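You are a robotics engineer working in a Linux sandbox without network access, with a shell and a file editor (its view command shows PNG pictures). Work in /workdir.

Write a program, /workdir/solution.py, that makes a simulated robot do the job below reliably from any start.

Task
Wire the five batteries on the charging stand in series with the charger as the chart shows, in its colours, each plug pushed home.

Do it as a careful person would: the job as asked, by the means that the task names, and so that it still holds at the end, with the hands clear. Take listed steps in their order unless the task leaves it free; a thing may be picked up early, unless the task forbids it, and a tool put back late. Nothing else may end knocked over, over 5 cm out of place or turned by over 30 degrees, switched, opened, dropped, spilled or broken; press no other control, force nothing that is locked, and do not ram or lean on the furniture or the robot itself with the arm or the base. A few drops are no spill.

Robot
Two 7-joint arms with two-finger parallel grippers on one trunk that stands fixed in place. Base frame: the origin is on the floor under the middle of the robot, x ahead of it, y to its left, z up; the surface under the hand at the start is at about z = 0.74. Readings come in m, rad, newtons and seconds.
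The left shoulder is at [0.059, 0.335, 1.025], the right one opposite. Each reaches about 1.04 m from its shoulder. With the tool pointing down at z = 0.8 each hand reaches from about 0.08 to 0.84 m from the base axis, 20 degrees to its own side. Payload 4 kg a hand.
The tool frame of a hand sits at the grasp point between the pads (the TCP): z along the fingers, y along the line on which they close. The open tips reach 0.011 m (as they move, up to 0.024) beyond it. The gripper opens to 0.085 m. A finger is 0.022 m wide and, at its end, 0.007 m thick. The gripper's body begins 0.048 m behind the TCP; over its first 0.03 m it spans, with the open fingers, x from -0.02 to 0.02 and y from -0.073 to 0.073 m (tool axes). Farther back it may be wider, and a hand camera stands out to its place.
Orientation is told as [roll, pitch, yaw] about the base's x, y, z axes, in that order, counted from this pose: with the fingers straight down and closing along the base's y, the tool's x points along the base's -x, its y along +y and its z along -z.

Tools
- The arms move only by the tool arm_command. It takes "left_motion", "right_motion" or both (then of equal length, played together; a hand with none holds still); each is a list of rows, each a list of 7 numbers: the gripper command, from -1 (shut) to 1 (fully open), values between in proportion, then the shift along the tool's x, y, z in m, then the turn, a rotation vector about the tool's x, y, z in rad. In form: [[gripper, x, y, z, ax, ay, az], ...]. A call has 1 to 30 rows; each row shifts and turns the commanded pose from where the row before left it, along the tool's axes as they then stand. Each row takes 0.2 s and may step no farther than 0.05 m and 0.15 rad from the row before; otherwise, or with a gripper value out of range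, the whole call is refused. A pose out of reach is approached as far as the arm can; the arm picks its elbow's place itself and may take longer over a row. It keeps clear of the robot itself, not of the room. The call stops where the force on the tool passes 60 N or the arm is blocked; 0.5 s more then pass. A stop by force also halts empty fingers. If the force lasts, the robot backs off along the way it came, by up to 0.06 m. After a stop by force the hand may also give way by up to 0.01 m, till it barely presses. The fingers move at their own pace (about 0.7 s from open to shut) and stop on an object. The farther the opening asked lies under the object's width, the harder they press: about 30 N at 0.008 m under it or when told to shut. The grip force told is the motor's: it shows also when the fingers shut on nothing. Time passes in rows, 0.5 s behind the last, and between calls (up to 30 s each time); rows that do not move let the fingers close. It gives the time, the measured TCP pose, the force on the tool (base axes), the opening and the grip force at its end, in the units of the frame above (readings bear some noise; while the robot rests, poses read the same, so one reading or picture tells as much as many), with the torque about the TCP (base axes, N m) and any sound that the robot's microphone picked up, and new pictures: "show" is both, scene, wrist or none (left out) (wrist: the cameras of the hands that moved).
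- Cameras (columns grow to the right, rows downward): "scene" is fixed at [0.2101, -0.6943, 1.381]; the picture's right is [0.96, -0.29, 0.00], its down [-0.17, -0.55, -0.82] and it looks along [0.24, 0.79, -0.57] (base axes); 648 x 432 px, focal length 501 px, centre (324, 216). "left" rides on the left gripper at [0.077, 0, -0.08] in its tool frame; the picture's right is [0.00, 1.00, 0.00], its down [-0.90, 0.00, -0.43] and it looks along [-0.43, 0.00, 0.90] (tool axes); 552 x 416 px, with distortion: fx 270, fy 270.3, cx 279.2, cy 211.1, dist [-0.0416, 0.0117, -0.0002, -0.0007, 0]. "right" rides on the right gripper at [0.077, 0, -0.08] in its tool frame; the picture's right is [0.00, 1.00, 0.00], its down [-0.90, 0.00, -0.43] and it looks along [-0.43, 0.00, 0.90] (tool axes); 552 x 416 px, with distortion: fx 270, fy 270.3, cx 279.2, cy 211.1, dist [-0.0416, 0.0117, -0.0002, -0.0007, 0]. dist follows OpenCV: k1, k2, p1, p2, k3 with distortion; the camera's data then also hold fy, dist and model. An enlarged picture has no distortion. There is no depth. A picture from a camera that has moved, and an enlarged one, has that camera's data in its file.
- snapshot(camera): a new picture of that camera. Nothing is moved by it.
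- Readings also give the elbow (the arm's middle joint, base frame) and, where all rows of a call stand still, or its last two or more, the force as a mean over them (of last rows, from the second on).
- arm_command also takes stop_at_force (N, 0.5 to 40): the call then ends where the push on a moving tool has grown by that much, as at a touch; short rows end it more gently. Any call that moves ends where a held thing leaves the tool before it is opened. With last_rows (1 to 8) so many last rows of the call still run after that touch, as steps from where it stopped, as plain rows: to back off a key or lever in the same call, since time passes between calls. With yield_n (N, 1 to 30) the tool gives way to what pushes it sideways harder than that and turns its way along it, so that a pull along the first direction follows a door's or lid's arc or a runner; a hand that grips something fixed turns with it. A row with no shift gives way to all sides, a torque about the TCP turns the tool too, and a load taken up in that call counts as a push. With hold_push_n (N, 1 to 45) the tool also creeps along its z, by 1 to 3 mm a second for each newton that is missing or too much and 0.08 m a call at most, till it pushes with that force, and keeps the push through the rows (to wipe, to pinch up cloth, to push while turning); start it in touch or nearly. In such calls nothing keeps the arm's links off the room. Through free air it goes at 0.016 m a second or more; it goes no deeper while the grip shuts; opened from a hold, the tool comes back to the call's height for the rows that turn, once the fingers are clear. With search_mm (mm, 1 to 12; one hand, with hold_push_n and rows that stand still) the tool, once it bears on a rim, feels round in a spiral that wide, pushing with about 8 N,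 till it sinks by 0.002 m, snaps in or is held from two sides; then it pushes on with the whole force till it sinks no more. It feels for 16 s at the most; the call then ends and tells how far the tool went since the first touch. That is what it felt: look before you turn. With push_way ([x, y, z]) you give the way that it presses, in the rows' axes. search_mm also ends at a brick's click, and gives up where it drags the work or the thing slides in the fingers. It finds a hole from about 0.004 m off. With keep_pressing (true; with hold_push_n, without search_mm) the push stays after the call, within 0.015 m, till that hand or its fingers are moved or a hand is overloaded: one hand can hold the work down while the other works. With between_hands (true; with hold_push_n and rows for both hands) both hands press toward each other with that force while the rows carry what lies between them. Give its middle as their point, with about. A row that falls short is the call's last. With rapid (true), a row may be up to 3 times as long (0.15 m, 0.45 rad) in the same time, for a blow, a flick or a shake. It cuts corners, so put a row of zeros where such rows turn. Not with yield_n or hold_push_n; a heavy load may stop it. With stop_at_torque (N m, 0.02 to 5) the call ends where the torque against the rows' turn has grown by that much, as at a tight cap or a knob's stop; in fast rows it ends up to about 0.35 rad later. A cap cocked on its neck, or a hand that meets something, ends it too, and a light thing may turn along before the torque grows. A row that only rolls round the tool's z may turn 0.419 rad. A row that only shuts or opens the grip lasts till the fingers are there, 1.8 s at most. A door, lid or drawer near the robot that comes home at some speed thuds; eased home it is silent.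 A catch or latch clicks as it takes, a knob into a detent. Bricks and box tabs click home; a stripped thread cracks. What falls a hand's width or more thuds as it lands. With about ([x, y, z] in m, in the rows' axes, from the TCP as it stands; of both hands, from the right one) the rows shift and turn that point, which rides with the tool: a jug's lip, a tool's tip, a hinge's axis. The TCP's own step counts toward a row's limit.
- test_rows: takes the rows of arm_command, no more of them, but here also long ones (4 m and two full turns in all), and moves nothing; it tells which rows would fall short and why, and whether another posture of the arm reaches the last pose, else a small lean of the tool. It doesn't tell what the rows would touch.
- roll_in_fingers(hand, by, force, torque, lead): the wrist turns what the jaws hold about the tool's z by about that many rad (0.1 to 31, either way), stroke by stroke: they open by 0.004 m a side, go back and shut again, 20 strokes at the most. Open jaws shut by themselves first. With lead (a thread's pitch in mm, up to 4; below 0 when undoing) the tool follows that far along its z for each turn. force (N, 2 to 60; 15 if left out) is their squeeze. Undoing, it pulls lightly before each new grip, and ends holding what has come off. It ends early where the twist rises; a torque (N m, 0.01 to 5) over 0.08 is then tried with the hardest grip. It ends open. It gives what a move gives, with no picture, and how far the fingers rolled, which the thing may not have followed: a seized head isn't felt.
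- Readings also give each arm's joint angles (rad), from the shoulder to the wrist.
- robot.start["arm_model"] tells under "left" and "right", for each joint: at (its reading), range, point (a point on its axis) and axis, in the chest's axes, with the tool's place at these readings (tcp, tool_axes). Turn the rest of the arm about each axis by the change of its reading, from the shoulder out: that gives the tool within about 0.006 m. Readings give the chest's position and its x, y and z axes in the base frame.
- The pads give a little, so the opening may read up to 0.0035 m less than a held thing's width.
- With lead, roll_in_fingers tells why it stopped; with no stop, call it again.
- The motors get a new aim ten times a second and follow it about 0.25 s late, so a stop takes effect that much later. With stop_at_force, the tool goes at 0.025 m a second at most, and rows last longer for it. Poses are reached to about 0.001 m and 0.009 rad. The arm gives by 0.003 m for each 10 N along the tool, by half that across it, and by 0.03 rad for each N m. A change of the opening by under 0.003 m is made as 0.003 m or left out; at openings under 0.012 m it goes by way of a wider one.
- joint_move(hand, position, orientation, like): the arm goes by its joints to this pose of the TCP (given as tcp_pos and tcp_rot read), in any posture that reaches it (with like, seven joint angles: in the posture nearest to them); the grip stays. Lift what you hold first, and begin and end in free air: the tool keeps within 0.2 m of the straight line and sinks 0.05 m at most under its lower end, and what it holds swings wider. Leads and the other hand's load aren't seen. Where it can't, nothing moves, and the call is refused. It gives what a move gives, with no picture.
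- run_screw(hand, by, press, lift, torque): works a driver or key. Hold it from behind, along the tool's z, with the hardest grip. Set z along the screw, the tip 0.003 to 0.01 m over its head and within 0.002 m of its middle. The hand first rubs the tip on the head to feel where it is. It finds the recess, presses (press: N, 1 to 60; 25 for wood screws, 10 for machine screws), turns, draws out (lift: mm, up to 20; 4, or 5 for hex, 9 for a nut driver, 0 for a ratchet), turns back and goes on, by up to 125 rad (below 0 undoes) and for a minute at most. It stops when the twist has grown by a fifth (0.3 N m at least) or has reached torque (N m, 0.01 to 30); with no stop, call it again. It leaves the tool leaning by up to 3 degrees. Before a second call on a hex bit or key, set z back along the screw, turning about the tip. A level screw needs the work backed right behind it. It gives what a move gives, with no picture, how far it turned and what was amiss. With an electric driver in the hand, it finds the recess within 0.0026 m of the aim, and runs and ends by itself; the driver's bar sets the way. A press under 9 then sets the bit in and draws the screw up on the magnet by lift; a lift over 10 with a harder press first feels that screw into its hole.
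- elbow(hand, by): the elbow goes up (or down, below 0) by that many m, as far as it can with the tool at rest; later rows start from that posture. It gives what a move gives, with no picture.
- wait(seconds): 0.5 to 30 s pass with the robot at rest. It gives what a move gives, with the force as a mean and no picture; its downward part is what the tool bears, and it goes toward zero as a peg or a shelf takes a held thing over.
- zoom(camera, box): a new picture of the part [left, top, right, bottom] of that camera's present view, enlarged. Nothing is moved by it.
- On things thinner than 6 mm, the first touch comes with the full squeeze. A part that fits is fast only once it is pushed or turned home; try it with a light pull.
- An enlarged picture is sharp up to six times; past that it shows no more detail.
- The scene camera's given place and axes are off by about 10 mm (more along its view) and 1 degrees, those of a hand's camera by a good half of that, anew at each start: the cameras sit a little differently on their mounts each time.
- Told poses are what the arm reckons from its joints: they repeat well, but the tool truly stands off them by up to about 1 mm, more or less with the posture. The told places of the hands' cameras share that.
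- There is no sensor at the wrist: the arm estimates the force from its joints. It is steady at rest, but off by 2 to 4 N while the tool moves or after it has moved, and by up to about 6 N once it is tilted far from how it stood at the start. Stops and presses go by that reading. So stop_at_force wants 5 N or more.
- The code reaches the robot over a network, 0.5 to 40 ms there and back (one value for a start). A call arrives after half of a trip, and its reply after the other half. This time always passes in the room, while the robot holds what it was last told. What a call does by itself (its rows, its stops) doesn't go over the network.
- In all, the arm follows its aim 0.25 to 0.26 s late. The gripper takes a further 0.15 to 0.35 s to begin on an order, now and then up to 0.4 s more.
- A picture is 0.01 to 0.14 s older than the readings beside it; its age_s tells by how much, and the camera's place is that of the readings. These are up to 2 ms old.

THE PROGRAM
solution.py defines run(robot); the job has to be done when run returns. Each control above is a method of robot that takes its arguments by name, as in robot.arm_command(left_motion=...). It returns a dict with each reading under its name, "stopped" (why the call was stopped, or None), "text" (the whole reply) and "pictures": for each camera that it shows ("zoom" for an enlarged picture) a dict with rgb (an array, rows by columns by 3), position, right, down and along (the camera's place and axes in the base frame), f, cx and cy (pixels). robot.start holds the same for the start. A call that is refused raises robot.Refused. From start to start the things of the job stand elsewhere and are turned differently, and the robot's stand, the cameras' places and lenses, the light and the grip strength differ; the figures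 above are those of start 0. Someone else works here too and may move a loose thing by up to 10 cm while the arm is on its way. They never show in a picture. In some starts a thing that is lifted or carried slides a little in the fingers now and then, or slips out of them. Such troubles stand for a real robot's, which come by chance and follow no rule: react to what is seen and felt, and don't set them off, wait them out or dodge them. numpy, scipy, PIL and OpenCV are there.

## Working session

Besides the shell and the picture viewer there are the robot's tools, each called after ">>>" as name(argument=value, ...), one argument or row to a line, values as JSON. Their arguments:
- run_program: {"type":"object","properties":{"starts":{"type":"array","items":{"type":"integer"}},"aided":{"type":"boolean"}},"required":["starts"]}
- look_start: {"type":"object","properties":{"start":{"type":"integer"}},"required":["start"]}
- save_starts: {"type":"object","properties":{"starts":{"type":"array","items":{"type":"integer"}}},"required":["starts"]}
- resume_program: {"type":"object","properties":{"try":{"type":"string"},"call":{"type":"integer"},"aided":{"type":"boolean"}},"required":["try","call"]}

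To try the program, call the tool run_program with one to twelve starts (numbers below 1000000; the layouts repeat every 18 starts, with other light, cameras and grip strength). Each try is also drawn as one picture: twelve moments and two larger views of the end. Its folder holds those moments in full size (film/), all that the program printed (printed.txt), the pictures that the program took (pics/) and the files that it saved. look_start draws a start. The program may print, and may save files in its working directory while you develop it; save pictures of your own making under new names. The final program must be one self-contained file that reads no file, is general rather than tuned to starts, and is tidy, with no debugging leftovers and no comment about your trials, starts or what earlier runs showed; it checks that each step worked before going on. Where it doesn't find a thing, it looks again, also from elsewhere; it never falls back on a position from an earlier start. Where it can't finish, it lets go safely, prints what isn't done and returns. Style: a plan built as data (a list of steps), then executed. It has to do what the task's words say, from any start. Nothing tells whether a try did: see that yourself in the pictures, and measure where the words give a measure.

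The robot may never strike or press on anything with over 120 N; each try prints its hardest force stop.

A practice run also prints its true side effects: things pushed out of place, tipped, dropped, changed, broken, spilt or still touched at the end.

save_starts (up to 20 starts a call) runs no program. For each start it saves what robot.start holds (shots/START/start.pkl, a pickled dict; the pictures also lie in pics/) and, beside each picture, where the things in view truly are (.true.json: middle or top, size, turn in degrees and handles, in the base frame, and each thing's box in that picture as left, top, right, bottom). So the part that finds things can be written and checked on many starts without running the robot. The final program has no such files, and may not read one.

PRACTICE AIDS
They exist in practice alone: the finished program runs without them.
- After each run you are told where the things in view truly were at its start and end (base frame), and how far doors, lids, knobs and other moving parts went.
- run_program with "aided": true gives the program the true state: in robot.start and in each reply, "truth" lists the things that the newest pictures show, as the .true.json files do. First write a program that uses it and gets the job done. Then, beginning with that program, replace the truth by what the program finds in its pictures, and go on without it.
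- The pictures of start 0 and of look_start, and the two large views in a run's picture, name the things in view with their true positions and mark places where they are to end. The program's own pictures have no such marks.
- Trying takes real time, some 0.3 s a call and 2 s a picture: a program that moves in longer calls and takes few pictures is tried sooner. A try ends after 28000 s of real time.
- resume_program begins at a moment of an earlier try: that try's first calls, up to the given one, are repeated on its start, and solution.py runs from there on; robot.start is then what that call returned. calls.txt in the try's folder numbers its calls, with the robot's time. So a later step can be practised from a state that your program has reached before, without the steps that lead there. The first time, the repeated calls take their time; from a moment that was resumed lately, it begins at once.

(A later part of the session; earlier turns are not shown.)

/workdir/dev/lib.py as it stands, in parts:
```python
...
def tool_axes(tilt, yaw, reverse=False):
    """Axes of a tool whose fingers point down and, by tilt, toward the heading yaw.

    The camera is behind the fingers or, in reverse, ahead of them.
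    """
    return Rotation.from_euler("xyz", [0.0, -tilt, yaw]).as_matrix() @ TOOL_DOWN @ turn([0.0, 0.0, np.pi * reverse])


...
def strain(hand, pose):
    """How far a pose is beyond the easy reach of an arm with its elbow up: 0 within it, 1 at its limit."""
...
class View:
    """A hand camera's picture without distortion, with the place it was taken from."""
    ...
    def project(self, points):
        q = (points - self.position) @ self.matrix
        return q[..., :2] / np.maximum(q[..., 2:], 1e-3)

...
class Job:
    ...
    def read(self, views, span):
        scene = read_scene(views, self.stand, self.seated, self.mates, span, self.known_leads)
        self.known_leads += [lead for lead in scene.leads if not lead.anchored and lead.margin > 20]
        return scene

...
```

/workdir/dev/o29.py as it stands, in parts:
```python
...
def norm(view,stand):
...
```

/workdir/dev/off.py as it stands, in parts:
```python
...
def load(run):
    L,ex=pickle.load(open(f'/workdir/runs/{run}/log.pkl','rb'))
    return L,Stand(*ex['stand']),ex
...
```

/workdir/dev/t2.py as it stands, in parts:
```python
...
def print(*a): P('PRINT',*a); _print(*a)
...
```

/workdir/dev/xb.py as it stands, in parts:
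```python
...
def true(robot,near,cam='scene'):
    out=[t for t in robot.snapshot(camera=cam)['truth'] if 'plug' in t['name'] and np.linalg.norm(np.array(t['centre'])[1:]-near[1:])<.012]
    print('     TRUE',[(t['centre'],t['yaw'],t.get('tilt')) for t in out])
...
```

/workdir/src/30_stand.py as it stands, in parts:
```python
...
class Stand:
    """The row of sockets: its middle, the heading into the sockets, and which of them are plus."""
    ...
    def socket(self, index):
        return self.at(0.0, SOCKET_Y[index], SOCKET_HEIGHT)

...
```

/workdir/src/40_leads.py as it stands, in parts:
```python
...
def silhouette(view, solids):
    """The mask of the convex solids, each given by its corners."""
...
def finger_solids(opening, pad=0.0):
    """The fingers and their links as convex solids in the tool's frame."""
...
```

```bash
cd /workdir && cat src/60_job.py
```

```text
# ---------------------------------------------------------------- the plan

@dataclass
class Step:
    """Join two sockets with a lead of this colour, which was last seen at `near` along the stand."""
    colour: str
    sockets: tuple
    near: float = 0.0

    @property
    def middle(self):
        return float(SOCKET_Y[list(self.sockets)].mean())


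def socket_name(stand, index):
    owner = "the charger" if index in (0, 11) else f"battery {(index + 1) // 2}"
    return f"{'plus' if stand.plus[index] else 'minus'} of {owner}"


def build_plan(stand):
    """The chart: red from the charger's plus to plus of 1, blue from each minus to the next plus, black from
    minus of 5 to the charger's minus. Worked from the middle outward, no lead has to cross a finished one."""
    plus = [k for k in range(1, 11) if stand.plus[k]]
    minus = [k for k in range(1, 11) if not stand.plus[k]]
    steps = ([Step("red", (0, plus[0]))] + [Step("blue", pair) for pair in zip(minus, plus[1:])]
             + [Step("black", (minus[-1], 11))])
    return sorted(steps, key=lambda step: abs(step.middle))


def share_out(plan, scene):
    """Give each step a lead of its colour, in the order in which they lie along the stand."""
    for colour in COLOURS:
        steps = sorted((step for step in plan if step.colour == colour), key=lambda step: step.middle)
        places = sorted(scene.stand.local(lead.path[[0, -1]])[:, 1].mean() for lead in scene.free_leads(colour))
        for k, step in enumerate(steps):
            step.near = float(places[k]) if len(places) == len(steps) else step.middle


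# ---------------------------------------------------------------- doing it

STANDOFF = 0.026
SURE_MARGIN = 10.0
SAG = 0.0007    # rad for each newton, by which the hand tips forward as it pushes
STRAIGHT = [(0.0, 0.0)] * 2
LEANS = STRAIGHT + [(radius * np.sin(angle), radius * np.cos(angle))
                    for radius, count in [(0.025, 6), (0.05, 10), (0.078, 14)]
                    for angle in np.arange(count) * 2 * np.pi / count]


class Job:
    """Carries out the plan with one hand at a time."""

    def __init__(self, robot):
        self.rig = Rig(robot)
        self.hand = "right"
        self.stand = None
        self.plan = []
        self.mates = {}         # for each socket, the one it is to be joined to
        self.seated = {}        # for each filled socket, the colour of its plug
        self.home = {}          # for each socket, whether its plug was last heard or seen to be home
        self.known_leads = []   # the loose leads whose two ends were clearly seen to belong together
        self.failures = []      # the places and grasps of the moves that did not work out
        self.stiff = set()      # the sockets in which a plug did not snap home
        self.tugs = 0           # in the present step
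        self.random = np.random.default_rng(0)

    # ------------------------------------------------------------ getting about and looking

    def use(self, hand):
        """Work on with this hand; the other one makes room."""
        if hand != self.hand:
            self.rig.park(self.hand)
            self.hand = hand
        return hand

    def travel(self, pose, width=FULL_OPENING):
        """Take the empty hand to a pose, passing above the stand and the leads. Tells whether it got there."""
        rig, hand, safe = self.rig, self.hand, self.stand.table + 0.16
        for again in (False, True):
            if again or rig.contorted(hand):
                rig.park(hand)
            route = [(np.r_[at[:2], safe], axes) for at, axes in [rig.aim[hand], pose] if at[2] < safe]
            rig.move(hand, *route, pose, width=width, still=2)
            if rig.is_at(hand, pose) and not rig.contorted(hand):
                break
        return rig.is_at(hand, pose)

    def look(self, inward, left, height, tilt, reverse=False):
        """A view from a camera at this place over the table, or as near to it as the arm gets with ease."""
        stand, hand, poses = self.stand, self.hand, []
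        yaw = stand.yaw + SIDE[hand] * 0.15 * (not reverse)
        for give in sorted(np.arange(-0.4, 0.61, 0.05), key=abs):
            axes = tool_axes(tilt + give * (0.4 if give < 0 else 1), yaw, reverse)
            poses.append((stand.at(inward - 0.15 * give, left, height - 0.1 * abs(give)) - axes @ CAMERA_AT, axes))
        self.travel(min(poses, key=lambda pose: max(strain(hand, pose), 0.6)))
        return read_colours(self.rig.view(hand), stand)

    def views_around(self, left, wide, vary):
        """Three views of the table around this place along the stand, beginning on the side where the hand is."""
        if SIDE[self.hand] * left < -0.06:
            self.use(HANDS[int(left < 0)])
        wide *= 1 if self.stand.local(self.rig.aim[self.hand][0])[1] > left else -1
        places = np.array([(-0.15, wide, 0.34, -0.25), (-0.27, 0.0, 0.33, -0.08), (-0.15, -wide, 0.34, -0.25)])
        places[:, :2] += [0.0, left] + vary * self.random.uniform(-1, 1, (3, 2))
        return [self.look(*place) for place in places]

    def read(self, views, span):
        scene = read_scene(views, self.stand, self.seated, self.mates, span, self.known_leads)
        self.known_leads += [lead for lead in scene.leads if not lead.anchored and lead.margin > 20]
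        return scene

    def survey(self, left=None, vary=0.0):
        """The scene around this place along the stand, or all of it, from places varied by up to `vary`."""
        if left is None:
            sides = SIDE[self.hand] * np.array([1, -1])
            views = [view for side in sides for view in self.views_around(side * 0.19, 0.13, vary)]
            return self.read(views, (-0.55, 0.55))
        return self.read(self.views_around(left, 0.11, vary), (left - 0.3, left + 0.3))

    def closer_look(self, scene, lead):
        """The scene again, with more views from nearer and from other sides of a lead that is in doubt."""
        inward, left, _ = self.stand.local(lead.path).mean(0)
        views = [self.look(inward - 0.07, left + 0.07, 0.26, -0.05), self.look(inward, left - 0.05, 0.26, -0.35)]
        return self.read(scene.views + views, (left - 0.35, left + 0.35))

    def spot_again(self, plug):
        """Look at the plug from just above it; its exact place, if it still lies where it lay."""
        view = read_colours(self.rig.view(self.hand), self.stand)

        def score(trials):
            ways = heading(trials[:, 2], plug.pitch)
            fronts = np.c_[trials[:, :2], np.full(len(trials), plug.middle[2])] + ways * BARREL_LENGTH / 2
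            shifts = np.linalg.norm(trials[:, :2] - plug.middle[:2], axis=1)
            return plug_scores([view], plug.colour, fronts, ways, 0.0014) - 8 * shifts

        best, value = climb(score, [*plug.middle[:2], plug.yaw], [0.0015, 0.0015, 0.05])
        if value < min(0.45, plug.score - 0.25) or np.linalg.norm(best[:2] - plug.middle[:2]) > 0.005:
            raise Trouble("the plug is no longer where it was seen")
        way = heading(best[2], plug.pitch)
        return Plug(plug.colour, np.r_[best[:2], plug.middle[2]] + way * BARREL_LENGTH / 2, way, value)

    # ------------------------------------------------------------ choosing

    def candidates(self, step, scene):
        """The plugs that could be moved next for this step, each with its socket and a cost."""
        filled = [k for k in step.sockets if k in self.seated]
        if filled:
            first = scene.in_socket(filled[0])
            lead = scene.lead_of(first)
            return [(lead.other(first), self.mates[filled[0]], 0.0)] if lead else []
        options = []
        for lead in scene.free_leads(step.colour):
            plugs = sorted(lead.plugs, key=lambda plug: -self.stand.local(lead.path_from(plug)[14])[1])
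            left = self.stand.local(lead.path[[0, -1]])[:, 1].mean()
            for plug, socket, side in zip(plugs, step.sockets, (-1, 1)):
                beneath = ramp(plug.pitch - lead.other(plug).pitch, 0.04, 0.08)
                cost = 25 * abs(left - step.near) + 1.5 * beneath + trailing_cost(scene, plug, socket, side)
                options.append((plug, socket, cost))
        return [option for option in options if option[2] < min(cost for _, _, cost in options) + 4]

    def choose(self, step, scene):
        """The best next move for this step: a plug, its socket and a grasp or a tug. None if there is none."""
        def tried(plug, grasp):
            return sum(0.7 * (1 + (old.hand == grasp.hand) + (old.back == grasp.back))
                       + 1.4 * (abs(old.tilt - grasp.tilt) < 0.05)
                       for place, old in self.failures if np.linalg.norm(plug.front - place) < 0.015)

        moves = []
        for plug, socket, cost in self.candidates(step, scene):
            ways = [(grasp.cost + tried(plug, grasp), grasp) for grasp in rank_grasps(scene, plug, socket)]
            if all(own > 2.0 for own, _ in ways):
                ways += [(tug.cost + 1.0 + self.tugs * self.random.uniform(0.3, 0.9), tug)
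                         for tug in rank_tugs(scene, plug, socket)]
            moves += [(cost + own + 0.15 * (way.hand != self.hand), plug, socket, way) for own, way in ways]
        return min(moves, key=lambda move: move[0])[1:] if moves else None

    # ------------------------------------------------------------ handling

    def hover(self, pose, width):
        at, axes = pose
        if not self.travel((at - 0.075 * axes[:, 2], axes), width):
            raise Trouble("the hand does not get there")

    def close_in(self, pose):
        """Go down from above a pose, feeling for anything in the way, and shut the fingers."""
        rig, hand, (at, axes) = self.rig, self.hand, pose
        rig.move(hand, (at - 0.022 * axes[:, 2], axes), step=0.02)
        if not rig.feel(hand, pose, 8, 0.004) or not rig.is_at(hand, pose, 0.004):
            self.let_go()
            raise Trouble("something is in the way of the fingers")
        rig.move(hand, width=0.0)

    def let_go(self):
        """Open the fingers a little and draw them back the way they came."""
        rig, hand = self.rig, self.hand
        rig.move(hand, width=max(0.023, rig.width[hand]))
        at, axes = rig.aim[hand]
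        rig.move(hand, (at - 0.07 * axes[:, 2], axes), step=0.024)

    def back_out(self, entry):
        """Let go and rise until no loop can hang on the fingers. If one does, leave by the pose they came in at."""
        rig, hand = self.rig, self.hand
        rig.move(hand, width=0.023)
        for force, way_back in [(11, []), (15, [entry]), (30, [])]:
            for at, axes in way_back:
                rig.feel(hand, (np.r_[rig.aim[hand][0][:2], at[2] + 0.015], axes), force)
                rig.feel(hand, (at + 0.015 * UP, axes), force)
            at, axes = rig.aim[hand]
            top = np.r_[at[:2] - 0.07 * axes[:2, 2], self.stand.table + 0.21], axes
            if rig.feel(hand, (at - 0.05 * axes[:, 2], axes), force) and rig.feel(hand, top, force):
                return

    def pull_clear(self, tug):
        rig, hand = self.rig, self.use(tug.hand)
        self.tugs += 1
        self.hover(tug.pose, tug.width)
        self.close_in(tug.pose)
        caught = 0.001 < rig.opening(hand) < 0.012
        if caught:
            at, axes = tug.pose[0] + 0.008 * UP, tug.pose[1]
            rig.move(hand, (at, axes), (at + tug.pull, axes), step=0.005, stop_at_force=9)
        self.back_out(tug.pose)
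        if not caught:
            raise Trouble("the fingers did not shut on the cable")

    def take(self, plug, grasp):
        """Grip the plug and lift it; gives its place in the tool's frame."""
        rig, stand, hand = self.rig, self.stand, self.use(grasp.hand)
        self.hover(grasp.pose(stand, plug), grasp.width)
        plug = self.spot_again(plug)
        at, axes = pose = grasp.pose(stand, plug)
        self.close_in(pose)
        held = in_tool(rig.pose(hand), plug)
        held.front[1] = 0.0
        route = [at] if grasp.draw is None else [at + 0.003 * UP, at + 0.003 * UP + grasp.draw]
        route.append(route[-1] - 0.03 * axes[:, 2])
        route.append(route[-1] + UP * max(stand.table + CARRY_HEIGHT + at[2] - plug.middle[2] - route[-1][2], 0.0))
        for before, place in zip(route, route[1:]):
            if not self.holds_plug() or not rig.feel(hand, (place, axes), 12):
                rig.feel(hand, (before, axes), 12)
                self.back_out(pose)
                raise Trouble("the plug did not come up freely with the fingers")
        return held

    def holds_plug(self):
        return 0.007 < self.rig.opening(self.hand) < 0.022

    def carry(self, pose):
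        """Take the held plug over the other leads to above a pose, then down to it. Tells whether it got there."""
        rig, hand = self.rig, self.hand
        at, axes = rig.aim[hand]
        height = max(self.stand.table + CARRY_HEIGHT + GRASP_DEPTH, pose[0][2])
        route = [(np.r_[at[:2], height], axes)] if at[2] < height - 0.01 else []
        rig.move(hand, *route, (np.r_[pose[0][:2], height], pose[1]), pose, step=0.022, still=3)
        return self.holds_plug() and rig.is_at(hand, pose)

    def lay_down(self, scene, plug, grasp, held, socket):
        """Put the held plug on a clear part of the table, or else back where it lay, so that it can be taken anew."""
        rig, hand = self.rig, self.hand
        for pose in resting_place(scene, plug, held, hand, rig.aim[hand], socket), grasp.pose(self.stand, plug):
            if pose and self.holds_plug() and self.carry((pose[0] + 0.015 * UP, pose[1])):
                rig.move(hand, pose, step=0.004, stop_at_force=7)
                break
        self.back_out(rig.aim[hand])

    def depth(self, held, hole):
        """How deep the held plug's pin is in the hole."""
        return (in_room(self.rig.pose(self.hand), held).front - hole) @ self.stand.inward + PIN_LENGTH

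    def push(self, held, hole, force, idle, leans):
        """Push the held plug on with this force, over the reading when idle, and give way to any from the side.
        Where it sticks, lean it in these ways. Tells whether it was heard to snap home."""
        rig, stand, hand = self.rig, self.stand, self.hand
        straight, leans = rig.aim[hand][1], list(leans)
        while leans and "snap" not in rig.heard and self.depth(held, hole) < PIN_LENGTH + 0.003:
            (at, axes), before = rig.aim[hand], self.depth(held, hole)
            pivot, missing = hole + at - rig.pose(hand)[0], rig.force(hand) - idle + force * stand.inward
            leant = turn(leans[0][0] * UP + (leans[0][1] - SAG * force) * stand.left) @ straight
            shift = np.clip(missing / ARM_STIFFNESS, -0.004, 0.004)
            rig.move(hand, (pivot + leant @ axes.T @ (at - pivot) + shift, leant), pressing=True)
            stuck = self.depth(held, hole) - before < 0.0004 and missing @ stand.inward < 6
            if stuck or np.linalg.norm(at - rig.pose(hand)[0]) > 0.03:
                leans.pop(0)
        snapped = "snap" in rig.heard
        rig.move(hand, rig.pose(hand), step=0.008, pressing=True)
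        return snapped

    def insert(self, held, socket):
        """Put the held plug into the socket and let go; tells whether it was heard to snap home.

        A plug that does not snap is drawn out again the first time, and left to be pressed home after that.
        """
        rig, stand, hand, hole = self.rig, self.stand, self.hand, self.stand.socket(socket)

        def pose_at(depth):
            return pose_for(held, hole + (depth - PIN_LENGTH) * stand.inward, stand.yaw)

        if not self.carry(pose_at(-STANDOFF)):
            raise Trouble("the hand does not get there" if self.holds_plug() else "the plug slipped out of the fingers")
        rig.move(hand, pose_at(-0.003), step=0.012, still=1)
        idle = rig.force(hand)
        rig.move(hand, pose_at(0.017), step=0.003, stop_at_force=11, pressing=True)
        if self.depth(held, hole) < 0.008:
            rig.move(hand, still=2, hold_push_n=12, search_mm=5, push_way=held.way.tolist(), pressing=True)
            rig.aim[hand] = rig.pose(hand)
        entered = self.depth(held, hole) > 0.004
        force = float(np.clip(0.72 * rig.reading[hand + "_grasp_force"], 19, 23))
        snapped = entered and self.push(held, hole, force, idle, LEANS)
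        if not snapped and (not entered or socket not in self.stiff):
            if entered:
                self.stiff.add(socket)
            rig.move(hand, pose_at(-STANDOFF), step=0.006)
            raise Trouble("the plug did not snap home" if entered else "the pin did not find the hole")
        self.let_go()
        return snapped

    def press_home(self, socket, gap, leans):
        """Push a plug that stands out of its socket by the back of its barrel."""
        rig, stand, hole = self.rig, self.stand, self.stand.socket(socket)
        axes, front = tool_axes(0.1, stand.yaw), hole - (gap + 0.002) * stand.inward
        pose = front - (BARREL_LENGTH + FINGER_HALF_WIDTH) * stand.inward - 0.016 * axes[:, 2], axes
        hand = self.use(min(HANDS, key=lambda hand: strain(hand, pose) + 0.3 * (hand != self.hand)))
        self.hover(pose, 0.02)
        self.close_in(pose)
        held = in_tool(pose, Plug(self.seated[socket], front, stand.inward))
        self.push(held, hole, 27.0, rig.force(hand), leans)
        self.let_go()

    def move_plug(self, scene, plug, socket, grasp):
        held = self.take(plug, grasp)
        if not grasp.direct or not 0.0115 < self.rig.opening(self.hand) < 0.0165:
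            self.lay_down(scene, plug, grasp, held, socket)
            return
        try:
            snapped = self.insert(held, socket)
        except Trouble:
            self.lay_down(scene, plug, grasp, held, socket)
            raise
        self.seated[socket], self.home[socket] = plug.colour, snapped
        if not snapped:
            self.inspect([socket])

    # ------------------------------------------------------------ checking and running the plan

    def gap_at(self, socket):
        """See how far the plug stands out of its socket; None if it is not in it.

        A plug that lies on the table below seems to be in the socket from one side at most.
        """
        if SIDE[self.hand] * SOCKET_Y[socket] < -0.05:
            self.use(HANDS[int(SOCKET_Y[socket] < 0)])
        stand, hand, gaps = self.stand, self.hand, []
        for aside in (0.07, -0.04):
            view = self.look(-0.016, SOCKET_Y[socket] + SIDE[hand] * aside, 0.26, 0.44, reverse=True)
            view = self.rig.view(hand, view.box_around(stand.socket(socket) - 0.025 * stand.inward, 0.22))
            gaps.append(socket_gap(read_colours(view, stand), stand, self.seated[socket], socket))
        return None if None in gaps else max(gaps)

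    def inspect(self, sockets):
        """Look at these sockets, press home the plugs that stand out and give up those that came out."""
        for socket in sorted(sockets, key=lambda k: -SIDE[self.hand] * SOCKET_Y[k]):
            gap = self.gap_at(socket)
            for leans in (STRAIGHT, LEANS):
                if gap:
                    try:
                        self.press_home(socket, gap, leans)
                    except Trouble as trouble:
                        print(f"The plug in {socket_name(self.stand, socket)} stands out: {trouble}.")
                    gap = self.gap_at(socket)
            self.home[socket] = gap == 0
            if gap is None:
                del self.seated[socket]

    def is_wired(self, step):
        return all(k in self.seated for k in step.sockets)

    def wire(self, step):
        """Carry out one step of the plan, looking afresh before every move."""
        lost, doubts, self.tugs = 0, 0, 0
        for _ in range(16):
            if self.rig.popped:
                self.rig.popped = False
                self.inspect(list(self.seated))
            if self.is_wired(step):
                return
            scene = self.survey(None if lost % 2 else (step.middle + step.near) / 2, 0.04 * (lost > 0))
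            choice = self.choose(step, scene)
            if choice and scene.lead_of(choice[0]).margin < SURE_MARGIN:
                scene = self.closer_look(scene, scene.lead_of(choice[0]))
                choice = self.choose(step, scene)
            lost = 0 if choice else lost + 1
            if choice is None:
                if lost == 2:
                    self.inspect([k for k in step.sockets if k in self.seated])
                continue
            plug, socket, way = choice
            lead = scene.lead_of(plug)
            step.near = float(self.stand.local(lead.path[[0, -1]])[:, 1].mean())
            try:
                if isinstance(way, Tug):
                    self.pull_clear(way)
                elif lead.anchored and lead.margin < SURE_MARGIN and step.colour == "blue" and doubts < 2:
                    doubts += 1
                    self.move_plug(scene, plug, socket, replace(way, direct=False))
                else:
                    self.move_plug(scene, plug, socket, way)
            except Trouble as trouble:
                print(f"The {step.colour} plug for {socket_name(self.stand, socket)}: {trouble}. Looking again.")
                if isinstance(way, Grasp):
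                    self.failures.append((plug.front, way))

    def do(self):
        """Build the plan and carry it out; a finished step that comes undone is made good before going on."""
        self.stand = find_stand(self.rig)
        self.plan = build_plan(self.stand)
        self.mates = {k: other for step in self.plan for k, other in itertools.permutations(step.sockets)}
        share_out(self.plan, self.survey())
        for _ in range(3):
            for count, step in enumerate(self.plan):
                finished = [earlier for earlier in self.plan[:count] if self.is_wired(earlier)]
                for due in [step] + finished:
                    self.wire(due)
            self.inspect(list(self.seated))
            if not self.undone() and not self.rig.popped:
                return

    def undone(self):
        if not self.plan:
            return ["no lead is plugged in"]
        return [f"no {step.colour} plug is home in {socket_name(self.stand, k)}"
                for step in self.plan for k in step.sockets if not self.home.get(k)]


def run(robot):
    job = Job(robot)
    try:
        job.do()
    except (Trouble, robot.Refused) as trouble:
        print(f"The work is broken off: {trouble}.")
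    for hand in HANDS:
        job.rig.park(hand)
    undone = "; ".join(job.undone())
    print(f"Not done: {undone}." if undone else "All twelve plugs are home, wired as the chart shows.")
```

```bash
cd /workdir; cat dev/o26.py; cat dev/t2.py; cat dev/log.py; cat dev/chk.sh; ls shots | head -30
```

```text
exec(open('/workdir/dev/off.py').read())
K=float(sys.argv[1]); R=np.random.default_rng(int(sys.argv[2])); SIG=np.array([.0036,.0036,.0064,.0068,.0068,.0072])
def warp(args,true,err):
    pic,hand,_,tool,op=args
    v=View(pic,hand,true[hand],tool,op)
    axes=v.axes@turn(err[hand][3:]).T; v.told=(v.position-axes@err[hand][:3],axes); v.place(np.zeros(6)); return v
bad=0;n=0;E=[]
for f in sorted(glob.glob('/tmp/cal_*.pkl')):
    A,st,true=pickle.load(open(f,'rb')); st=Stand(*st); A=A[-11:]
    for rep in range(int(sys.argv[3])):
        err={h:K*SIG*R.standard_normal(6) for h in HANDS}
        vs=[warp(a,true,err) for a in A]; n+=1
        rough=spot_stand(vs[0])
        if rough is None or rough.plus!=st.plus: print(f,'no spot',err['left']); bad+=1; continue
        fit=fit_stand(rough,vs)
        if fit is None: print(f,'no fit',(rough.middle-st.middle),'\n ',err['left'],'\n ',err['right']); bad+=1; continue
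        e=np.linalg.norm(fit[0].middle-st.middle); E.append(e)
        if e>0.001: print(f,'off',fit[0].middle-st.middle)
print(bad,'of',n,np.percentile(E,[50,90,100]))
import traceback
def _f(p): return '%s%s(%.3f,%.3f,%.3f y%d p%d s%.2f)'%(p.colour[:3],'',*p.front,np.degrees(p.yaw),np.degrees(p.pitch),p.score) if p.socket is None else '@%d'%p.socket
EX={'scenes':[],'held':[],'gaps':[],'joints':[]}; JOB=[None]; LINES=[]; NCALL=[0]
def P(*a):
    LINES.append('[%4.0fs c%d v%d] '%(JOB[0].rig.reading['time'],NCALL[0],len(LOG))+' '.join(map(str,a)))
_print=print
def print(*a): P('PRINT',*a); _print(*a)
def wrapf(owner,name,before=None,after=None):
    f=owner[name] if isinstance(owner,dict) else getattr(owner,name)
    def g(*a,**k):
        if before: before(*a,**k)
        t=time.process_time(); r=f(*a,**k)
        if after: after(r,time.process_time()-t,*a,**k)
        return r
    owner.__setitem__(name,g) if isinstance(owner,dict) else setattr(owner,name,g)
G=globals()
def _scene(r,t,views,stand,seated,mates,span,earlier=()):
    EX['scenes'].append(dict(views=[v.n for v in views],seated=dict(seated),span=span,mates=mates,earlier=[[(p.colour,p.front,p.way) for p in l.plugs] for l in earlier]))
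    P('scene%d'%(len(EX['scenes'])-1),'%.1fs'%t,' | '.join(_f(l.plugs[0])+'-'+_f(l.plugs[1])+' m%.0f'%l.margin for l in r.leads if any(p.socket is None for p in l.plugs)),'LONE',[_f(p) for p in r.plugs if not r.lead_of(p)])
wrapf(G,'read_scene',after=_scene)
wrapf(G,'share_out',after=lambda r,t,plan,sc:P('plan',[(s.colour,s.sockets,round(s.near,2)) for s in plan]))
wrapf(G,'find_stand',after=lambda r,t,rig:(EX.update(stand=(r.middle,r.yaw,r.plus),mount=rig.mount_error),P('stand',r.middle,round(r.yaw,4))))
wrapf(G,'socket_gap',after=lambda r,t,v,stand,c,k:(EX['gaps'].append(([v.n],c,k)),P('gap',k,c,r if r is None else round(r*1e3,1))))
def _choice(r,t,s,step,sc):
    if r is None: return P('CHOICE none')
    p,k,g=r; cov=sc.covered_to(p)
    if isinstance(g,Tug): P('TUG %.1fs'%t,_f(p),'->',k,g.hand,'cov',cov,'pinch',g.pose[0],'pull',g.pull,'yaw %.2f cost %.2f'%(outward_yaw(g.hand,g.pose[1]),g.cost))
    else: P('MOVE %.1fs'%t,_f(p),'->',k,g.hand,'cov',cov,'tilt %.2f back %.3f w %.3f sh %.4f rev %d dir %d cost %.2f'%(g.tilt,g.back,g.width,g.shift,g.reverse,g.direct,g.cost),'' if g.draw is None else 'DRAW %s'%g.draw[:2])
wrapf(Job,'choose',after=_choice)
wrapf(Job,'spot_again',after=lambda r,t,s,p:P('again',np.round((r.front-p.front)*1e3,1),'%.2f %.2f'%(r.yaw-p.yaw,r.score)))
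wrapf(Job,'insert',after=lambda r,t,*a:P('inserted snap',r))
wrapf(Job,'press_home',after=lambda r,t,s,k,g,l:P('PRESSED',k,len(l)))
wrapf(Job,'lay_down',after=lambda r,t,*a:P('LAID'))
def _mv(r,t,s,h,*poses,**k):
    off=poses and not s.is_at(h,poses[-1])
    EX['joints'].append((NCALL[0],h,s.reading[h+'_joint angles'],s.reading[h+'_elbow'],s.pose(h),strain(h,s.pose(h))))
    if k.get('pressing') or not r or off or s.heard or k.get('width')==0 or 'hold_push_n' in k:
        P('  mv' if k.get('pressing') or k.get('width')==0 else '  ODD',h[0],'err',np.round((s.pose(h)[0]-(poses[-1][0] if poses else s.aim[h][0]))*1e3,1),'F',s.force(h),'op',s.opening(h),'gf',s.reading[h+'_grasp_force'],(s.reading['stopped'] or '')[:70],s.heard,s.reading[h+'_joint angles'] if off and not k.get('pressing') else '')
    if 'search_mm' in k: P('SEARCH',s.reading['text'][:400].replace('\n',' / '))
wrapf(Rig,'move',after=_mv)
class Count:
    def __init__(s,r): s._r=r; s.start=r.start; s.Refused=r.Refused
    def __getattr__(s,n):
        f=getattr(s._r,n)
        def g(*a,**k):
            NCALL[0]+=1
            if n=='joint_move': P('JOINTMOVE',k['hand'],JOB[0].rig.reading[k['hand']+'_joint angles'])
            return f(*a,**k)
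        return g
_init=Job.__init__
def _i(s,r): JOB[0]=s; _init(s,r)
Job.__init__=_i
MAIN=[run]
def run(robot):
    t=time.time()
    try: MAIN[0](Count(robot))
    except Exception: P(traceback.format_exc()); _print(traceback.format_exc()[-600:])
    finally:
        P('real',round(time.time()-t)); _print('real',round(time.time()-t))
        open('log.txt','w').write('\n'.join(LINES)+'\n'); pickle.dump((LOG,EX),open('log.pkl','wb'))
# ---- dev logging
import pickle, time
np.set_printoptions(precision=4,suppress=True,linewidth=170)
LOG=[]; TAG=['']
_view=Rig.view
def view(self,hand,box=None):
    pic=self.robot.zoom(camera=hand,box=box)["pictures"]["zoom"] if box else self.robot.snapshot(camera=hand)["pictures"][hand]
    v=View(pic,hand,self.mount_error[hand],self.pose(hand),self.opening(hand))
    v.n=len(LOG)
    LOG.append(dict(tag=TAG[0],args=(pic,hand,self.mount_error[hand].copy(),self.pose(hand),self.opening(hand)),box=box,time=self.reading['time']))
    return v
Rig.view=view
#!/bin/bash
# usage chk.sh RUN  -> unusual lines
for d in /workdir/runs/$1_start*; do echo "== $(basename $d) tugs $(grep -c TUG $d/log.txt) search $(grep -c SEARCH $d/log.txt) $(tail -1 $d/log.txt)"; grep "ODD\|PRINT\|PRESSED\|LAID\|JOINTMOVE\|none\|snap False\| gap \|Trace\|pop\|thud" $d/log.txt | grep -v " gap .* 0.0$\|All twelve" | cut -c1-${2:-150}; done
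0
1
10
11
12
13
14
15
16
17
2
3
4
5
6
7
8
9
```

```bash
cd /workdir && cat dev/off.py; ls shots/0 shots/0/pics; python3 - <<'E'
import json,glob
for k in range(18):
    fs=sorted(glob.glob(f'/workdir/shots/{k}/pics/*scene*.true.json'))
    d=json.load(open(fs[0]))
    if k==0: print(str(d)[:900])
E
```

```text
import sys,pickle,time,json,glob; sys.path.insert(0,'/workdir/dev')
exec(''.join(open(f).read() for f in sorted(glob.glob('/workdir/src/*.py'))))
np.set_printoptions(precision=4,suppress=True,linewidth=170)
def load(run):
    L,ex=pickle.load(open(f'/workdir/runs/{run}/log.pkl','rb'))
    return L,Stand(*ex['stand']),ex
def mk(l,stand): return read_colours(View(*l['args']),stand)
BGR={'red':(255,160,0),'blue':(0,255,255),'black':(255,0,255)}
def draw(v,plugs=(),paths=(),s=1):
    im=cv2.resize(v.rgb,None,fx=s,fy=s,interpolation=cv2.INTER_CUBIC)
    P=lambda p:((v.project(np.array(p))+.5)*s-.5).round().astype(np.int32)
    for i,p in enumerate(paths): cv2.polylines(im,[P(p)],False,[(0,255,0),(255,255,0),(255,0,255),(255,255,255),(255,128,0),(0,0,0)][i%6],1)
    for p in plugs:
        a=unit(np.cross(p.way,p.front-v.position))
        out=[p.front+p.way*x+a*y for x,y in[(-.038,.003),(-.028,.004),(-.028,.007),(0,.007),(0,.003),(.015,.003),(.018,.001),(.018,-.001),(.015,-.003),(0,-.003),(0,-.007),(-.028,-.007),(-.028,-.004),(-.038,-.003)]]
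        cv2.polylines(im,[P(out)],True,BGR[p.colour],1)
        cv2.putText(im,'%.2f'%p.score,tuple(map(int,P(p.front+p.way*.03))),0,.4,(0,0,0),1)
    return im
def grid(ims,cols,f='/workdir/pics/m.png'):
    h=max(i.shape[0] for i in ims);w=max(i.shape[1] for i in ims)
    M=np.zeros((h*((len(ims)+cols-1)//cols),w*cols,3),np.uint8)
    for k,i in enumerate(ims): M[k//cols*h:k//cols*h+i.shape[0],k%cols*w:k%cols*w+i.shape[1]]=i
    cv2.imwrite(f,M[...,::-1])
def showmaps(v):
    m=v.maps; im=np.dstack([m['red'][...,0]+m['red'][...,1],m['black'][...,0]+m['red'][...,1],m['blue'][...,0]])
    im+=.15*(1-m['red'][...,3:])+.15*(1-m['black'][...,3:])
    return (np.clip(im,0,1)*255).astype(np.uint8)

def scene_of(L,stand,ex,si):
    sc=ex['scenes'][si]; views=[mk(L[n],stand) for n in sc['views']]
    mates=sc.get('mates') or {k:o for s in build_plan(stand) for k,o in itertools.permutations(s.sockets)}
    earlier=[Lead('',tuple(Plug(*p) for p in l),None) for l in sc.get('earlier',[])]
    return read_scene(views,stand,sc['seated'],mates,sc['span'],earlier)
shots/0:
pics
start.pkl

shots/0/pics:
000_left.json
000_left.png
000_left.true.json
000_right.json
000_right.png
000_right.true.json
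000_scene.json
000_scene.png
000_scene.true.json
{'time_s': 0.0, 'things': [{'name': 'red lead', 'centre': [0.326, 0.207, 0.743], 'corners': [[0.269, 0.187, 0.742], [0.399, 0.204, 0.747], [0.394, 0.235, 0.747], [0.264, 0.213, 0.742]], 'top_z': 0.747, 'box': [230, 205, 292, 229]}, {'name': 'red plug', 'centre': [0.42, 0.239, 0.747], 'size': [0.014, 0.014, 0.056], 'yaw': -81.0, 'tilt': 90, 'foot_top_z': [0.74, 0.754], 'box': [286, 198, 309, 207]}, {'name': 'red plug', 'centre': [0.424, 0.21, 0.747], 'size': [0.014, 0.014, 0.056], 'yaw': -77.0, 'tilt': 90, 'foot_top_z': [0.74, 0.754], 'box': [291, 205, 314, 214]}, {'name': 'blue lead', 'centre': [0.262, 0.2, 0.745], 'corners': [[0.217, 0.161, 0.747], [0.337, 0.204, 0.748], [0.32, 0.247, 0.747], [0.203, 0.193, 0.742]], 'top_z': 0.748, 'box': [203, 207, 265, 238]}, {'name': 'blue plug', 'centre': [0.344, 0.258, 0.747], 'size': [0.014, 0.014, 0.056], 'yaw': -66.0, 'tilt': 90, 'foot_top_z': [
```

```bash
cd /workdir && cat > dev/o34.py <<'E'
exec(open('/workdir/dev/off.py').read())
S=[]
for k in range(18):
    d=json.load(open(f'/workdir/shots/{k}/pics/000_scene.true.json'))
    t=[t for t in d['things'] if 'stand' in t['name']]
    if k==0: print(t)
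    S.append(t[0]['centre'])
print(np.array(S).T)
E
python3 dev/o34.py; ls /tmp/cal_*.pkl | wc -l; python3 - <<'E'
import glob,pickle,numpy as np
np.set_printoptions(precision=3,suppress=True)
out=set()
for f in sorted(glob.glob('/workdir/runs/0[12]*_start*/log.txt')):
    l=[x for x in open(f) if '] stand ' in x]
    if l: out.add((int(f.split('start')[1].split('/')[0])%18,l[0].split('stand')[1].strip()[:26]))
seen={}
for k,s in sorted(out): seen.setdefault(k,s)
for k,s in seen.items(): print(k,s)
E
```

```text
[]
45
0 [0.5395 0.0393 0.8018] -0.
1 [ 0.5898 -0.0602  0.8015] 
2 [ 0.5896 -0.1107  0.8006] 
3 [0.589  0.0397 0.8008] -0.
4 [0.5399 0.0401 0.802 ] 0.0
5 [ 0.6398 -0.1106  0.8018] 
6 [ 0.6399 -0.06    0.8016] 
7 [ 0.54   -0.011   0.8018] 
8 [ 0.6895 -0.0106  0.8013] 
9 [ 0.5399 -0.0106  0.8019] 
10 [ 0.6397 -0.061   0.8018] 
11 [ 0.5898 -0.01    0.801 ] 
12 [ 0.5397 -0.1107  0.8017] 
13 [ 0.6397 -0.0102  0.8016] 
14 [0.6396 0.0391 0.8012] -0.
15 [ 0.5396 -0.0587  0.8014] 
16 [ 0.6393 -0.0608  0.8018] 
17 [ 0.5396 -0.0597  0.8016] Traceback (most recent call last):
  File "/workdir/dev/o34.py", line 7, in <module>
    S.append(t[0]['centre'])
             ~^^^
IndexError: list index out of range
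```

```bash
cd /workdir && cat > dev/o34.py <<'E'
exec(open('/workdir/dev/off.py').read())
L,st,ex=load('026_start14125')
pic,hand,_,tool,op=L[0]['args']
def view_at(at,axes):
    p=dict(pic); R=axes@tool[1].T
    p['position']=at+R@(np.array(pic['position'])-tool[0])
    for k in('right','down','along'): p[k]=R@np.array(pic[k])
    return View(p,hand,np.zeros(6),(at,axes),op)
for vp in [(0.41, 0.02, 1.00, 0.40),(0.42,-0.04,1.05,0.35),(0.40,-0.035,1.04,0.35),(0.40,-0.035,1.04,0.40),(0.41,-0.035,1.03,0.40),(0.38,-0.035,1.02,0.40),(0.50, 0.0, 1.00, 0.40), (0.40, 0.10, 1.06, 0.25),(0.42, -0.08, 1.04, 0.35), (0.36, 0.0, 0.98, 0.30)]:
    at,axes=np.array(vp[:3]),tool_axes(vp[3],0.0); v=view_at(at,axes)
    fing=silhouette(v,[at+s@axes.T for s in finger_solids(op,0.003)])
    row=[]
    for x in (0.54,0.59,0.64,0.69):
        m=[];sz=[]
        for y in (0.04,-0.01,-0.06,-0.11):
            s=Stand(np.array([x,y,0.8018]),0.0)
            P=v.project(np.array([f(k) for k in range(11) for f in (s.socket,s.sign)]))
            b=min(P[:,0].min(),552-P[:,0].max(),P[:,1].min(),416-P[:,1].max())
            hid=b>0 and fing[P[:,1].astype(int),P[:,0].astype(int)].any()
            m.append('%4d%s'%(b,'H' if hid else ' '))
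        row.append(''.join(m)+' d%.2f'%np.linalg.norm(s.socket(5)-v.position))
    print(vp,'%.2f'%strain('left',(at,axes)),' | '.join(row))
E
python3 dev/o34.py
```

```text
(0.41, 0.02, 1.0, 0.4) 0.00   14   57   44    1  d0.35 |   42   80   69   31  d0.39 |   64H  99H  89H  54H d0.43 |   82H 114H 106H  74H d0.47
(0.42, -0.04, 1.05, 0.35) 0.00  -10   29   68   72  d0.37 |   16   52   87   91  d0.40 |   38   71  103  107  d0.44 |   57H  87H 116H 121H d0.48
(0.4, -0.035, 1.04, 0.35) 0.00    0   37   76   73  d0.38 |   24   59   94   91  d0.41 |   45   77  109  107  d0.45 |   63H  92H 122H 120H d0.49
(0.4, -0.035, 1.04, 0.4) 0.00   -2   36   74   71  d0.38 |   24   59   94   91  d0.41 |   46   77  109  107  d0.45 |   64H  93H 123H 121H d0.49
(0.41, -0.035, 1.03, 0.4) 0.00  -14   26   66   62  d0.36 |   14   50   87   84  d0.40 |   38   71  104  101  d0.43 |   57H  88H 118H 116H d0.47
(0.38, -0.035, 1.02, 0.4) 0.00   -1   37   75   72  d0.37 |   25   59   94   92  d0.41 |   46H  78H 110H 108H d0.45 |   65H  94H 123H 122H d0.49
(0.5, 0.0, 1.0, 0.4) 0.00  -77  -23    2  -51  d0.29 |  -31   15   39   -8  d0.32 |    3   45   66   25  d0.35 |   31   69   88   51  d0.39
(0.4, 0.1, 1.06, 0.25) 0.32   94   58   22  -14  d0.44 |  109   75   42    8  d0.47 |  121H  90H  59H  28H d0.50 |  132H 103H  74H  45H d0.53
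(0.42, -0.08, 1.04, 0.35) 0.00  -48   -8   32   72  d0.36 |  -17   18   55   91  d0.39 |    8   41   74  107  d0.43 |   29H  59H  90H 120H d0.47
(0.36, 0.0, 0.98, 0.3) 0.00   15H  55H  76H  36H d0.37 |   39H  75H  94H  58H d0.41 |   58H  92H 109H  76H d0.45 |   75H  96H  96H  92H d0.49
```

```bash
cd /workdir && sed -i 's/^for vp in .*/for vp in [(0.41,0.008,1.04,0.40),(0.41,0.008,1.05,0.45),(0.42,0.008,1.06,0.45),(0.40,0.008,1.04,0.5),(0.42,0.008,1.06,0.35),(0.43,0.008,1.07,0.35),(0.41,0.008,1.03,0.55)]:/' dev/o34.py && python3 dev/o34.py; grep -c "" runs/026_start*/calls.txt | head -20; grep "\] stand" runs/026_start*/log.txt
```

```text
(0.41, 0.008, 1.04, 0.4) 0.00   25   64   72   32  d0.38 |   49   85   92   57  d0.41 |   69  102  109   76  d0.45 |   86  116  123H  93H d0.48
(0.41, 0.008, 1.05, 0.45) 0.00   27   66   73   34  d0.38 |   52   87   94   59  d0.42 |   72  104  111   79  d0.45 |   89  118  125   96  d0.49
(0.42, 0.008, 1.06, 0.45) 0.00   25   65   72   33  d0.38 |   51   86   93   58  d0.42 |   71  104  110   78  d0.45 |   89  118  125   95  d0.49
(0.4, 0.008, 1.04, 0.5) 0.00   25   64   72   32  d0.38 |   51   86   94   58  d0.41 |   72  104  111   79  d0.45 |   90  119  126   97  d0.49
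(0.42, 0.008, 1.06, 0.35) 0.00   32   70   78   39  d0.39 |   54   89   96   61  d0.42 |   73  105  112   80  d0.45 |   88  118  124   95  d0.49
(0.43, 0.008, 1.07, 0.35) 0.00   32   70   78   39  d0.39 |   54   89   96   61  d0.42 |   73  105  111   80  d0.45 |   88  118  124   95  d0.49
(0.41, 0.008, 1.03, 0.55) 0.00   10   52   60   18  d0.36 |   41   78   85   48  d0.40 |   65   98  105   72  d0.43 |   84  114  121   91  d0.47
runs/026_start13116/calls.txt:12
runs/026_start14125/calls.txt:430
runs/026_start15134/calls.txt:415
runs/026_start16143/calls.txt:402
runs/026_start17152/calls.txt:993
runs/026_start18161/calls.txt:420
runs/026_start20002/calls.txt:507
runs/026_start20016/calls.txt:676
runs/026_start21006/calls.txt:711
runs/026_start22016/calls.txt:419
runs/026_start23018/calls.txt:422
runs/026_start24007/calls.txt:506
runs/026_start14125/log.txt:[  31s c24 v11] stand [ 0.6397 -0.0102  0.8016] -0.0025
runs/026_start15134/log.txt:[  31s c24 v11] stand [0.6402 0.0404 0.8018] 0.0026
runs/026_start16143/log.txt:[  30s c24 v11] stand [ 0.5396 -0.0587  0.8014] 0.0041
runs/026_start17152/log.txt:[  30s c24 v11] stand [ 0.6399 -0.0594  0.8017] 0.0044
runs/026_start18161/log.txt:[  30s c24 v11] stand [ 0.5396 -0.0597  0.8016] 0.0025
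runs/026_start20002/log.txt:[  31s c24 v11] stand [0.5399 0.0401 0.802 ] 0.0018
runs/026_start20016/log.txt:[  31s c24 v11] stand [0.5408 0.0413 0.8011] 0.0071
runs/026_start21006/log.txt:[  32s c24 v11] stand [0.5398 0.0389 0.8019] -0.0045
runs/026_start22016/log.txt:[  30s c24 v11] stand [ 0.5897 -0.1103  0.8016] -0.0035
runs/026_start23018/log.txt:[  31s c24 v11] stand [0.6396 0.0391 0.8012] -0.0061
runs/026_start24007/log.txt:[  31s c24 v11] stand [ 0.6401 -0.0096  0.8019] 0.0008
```

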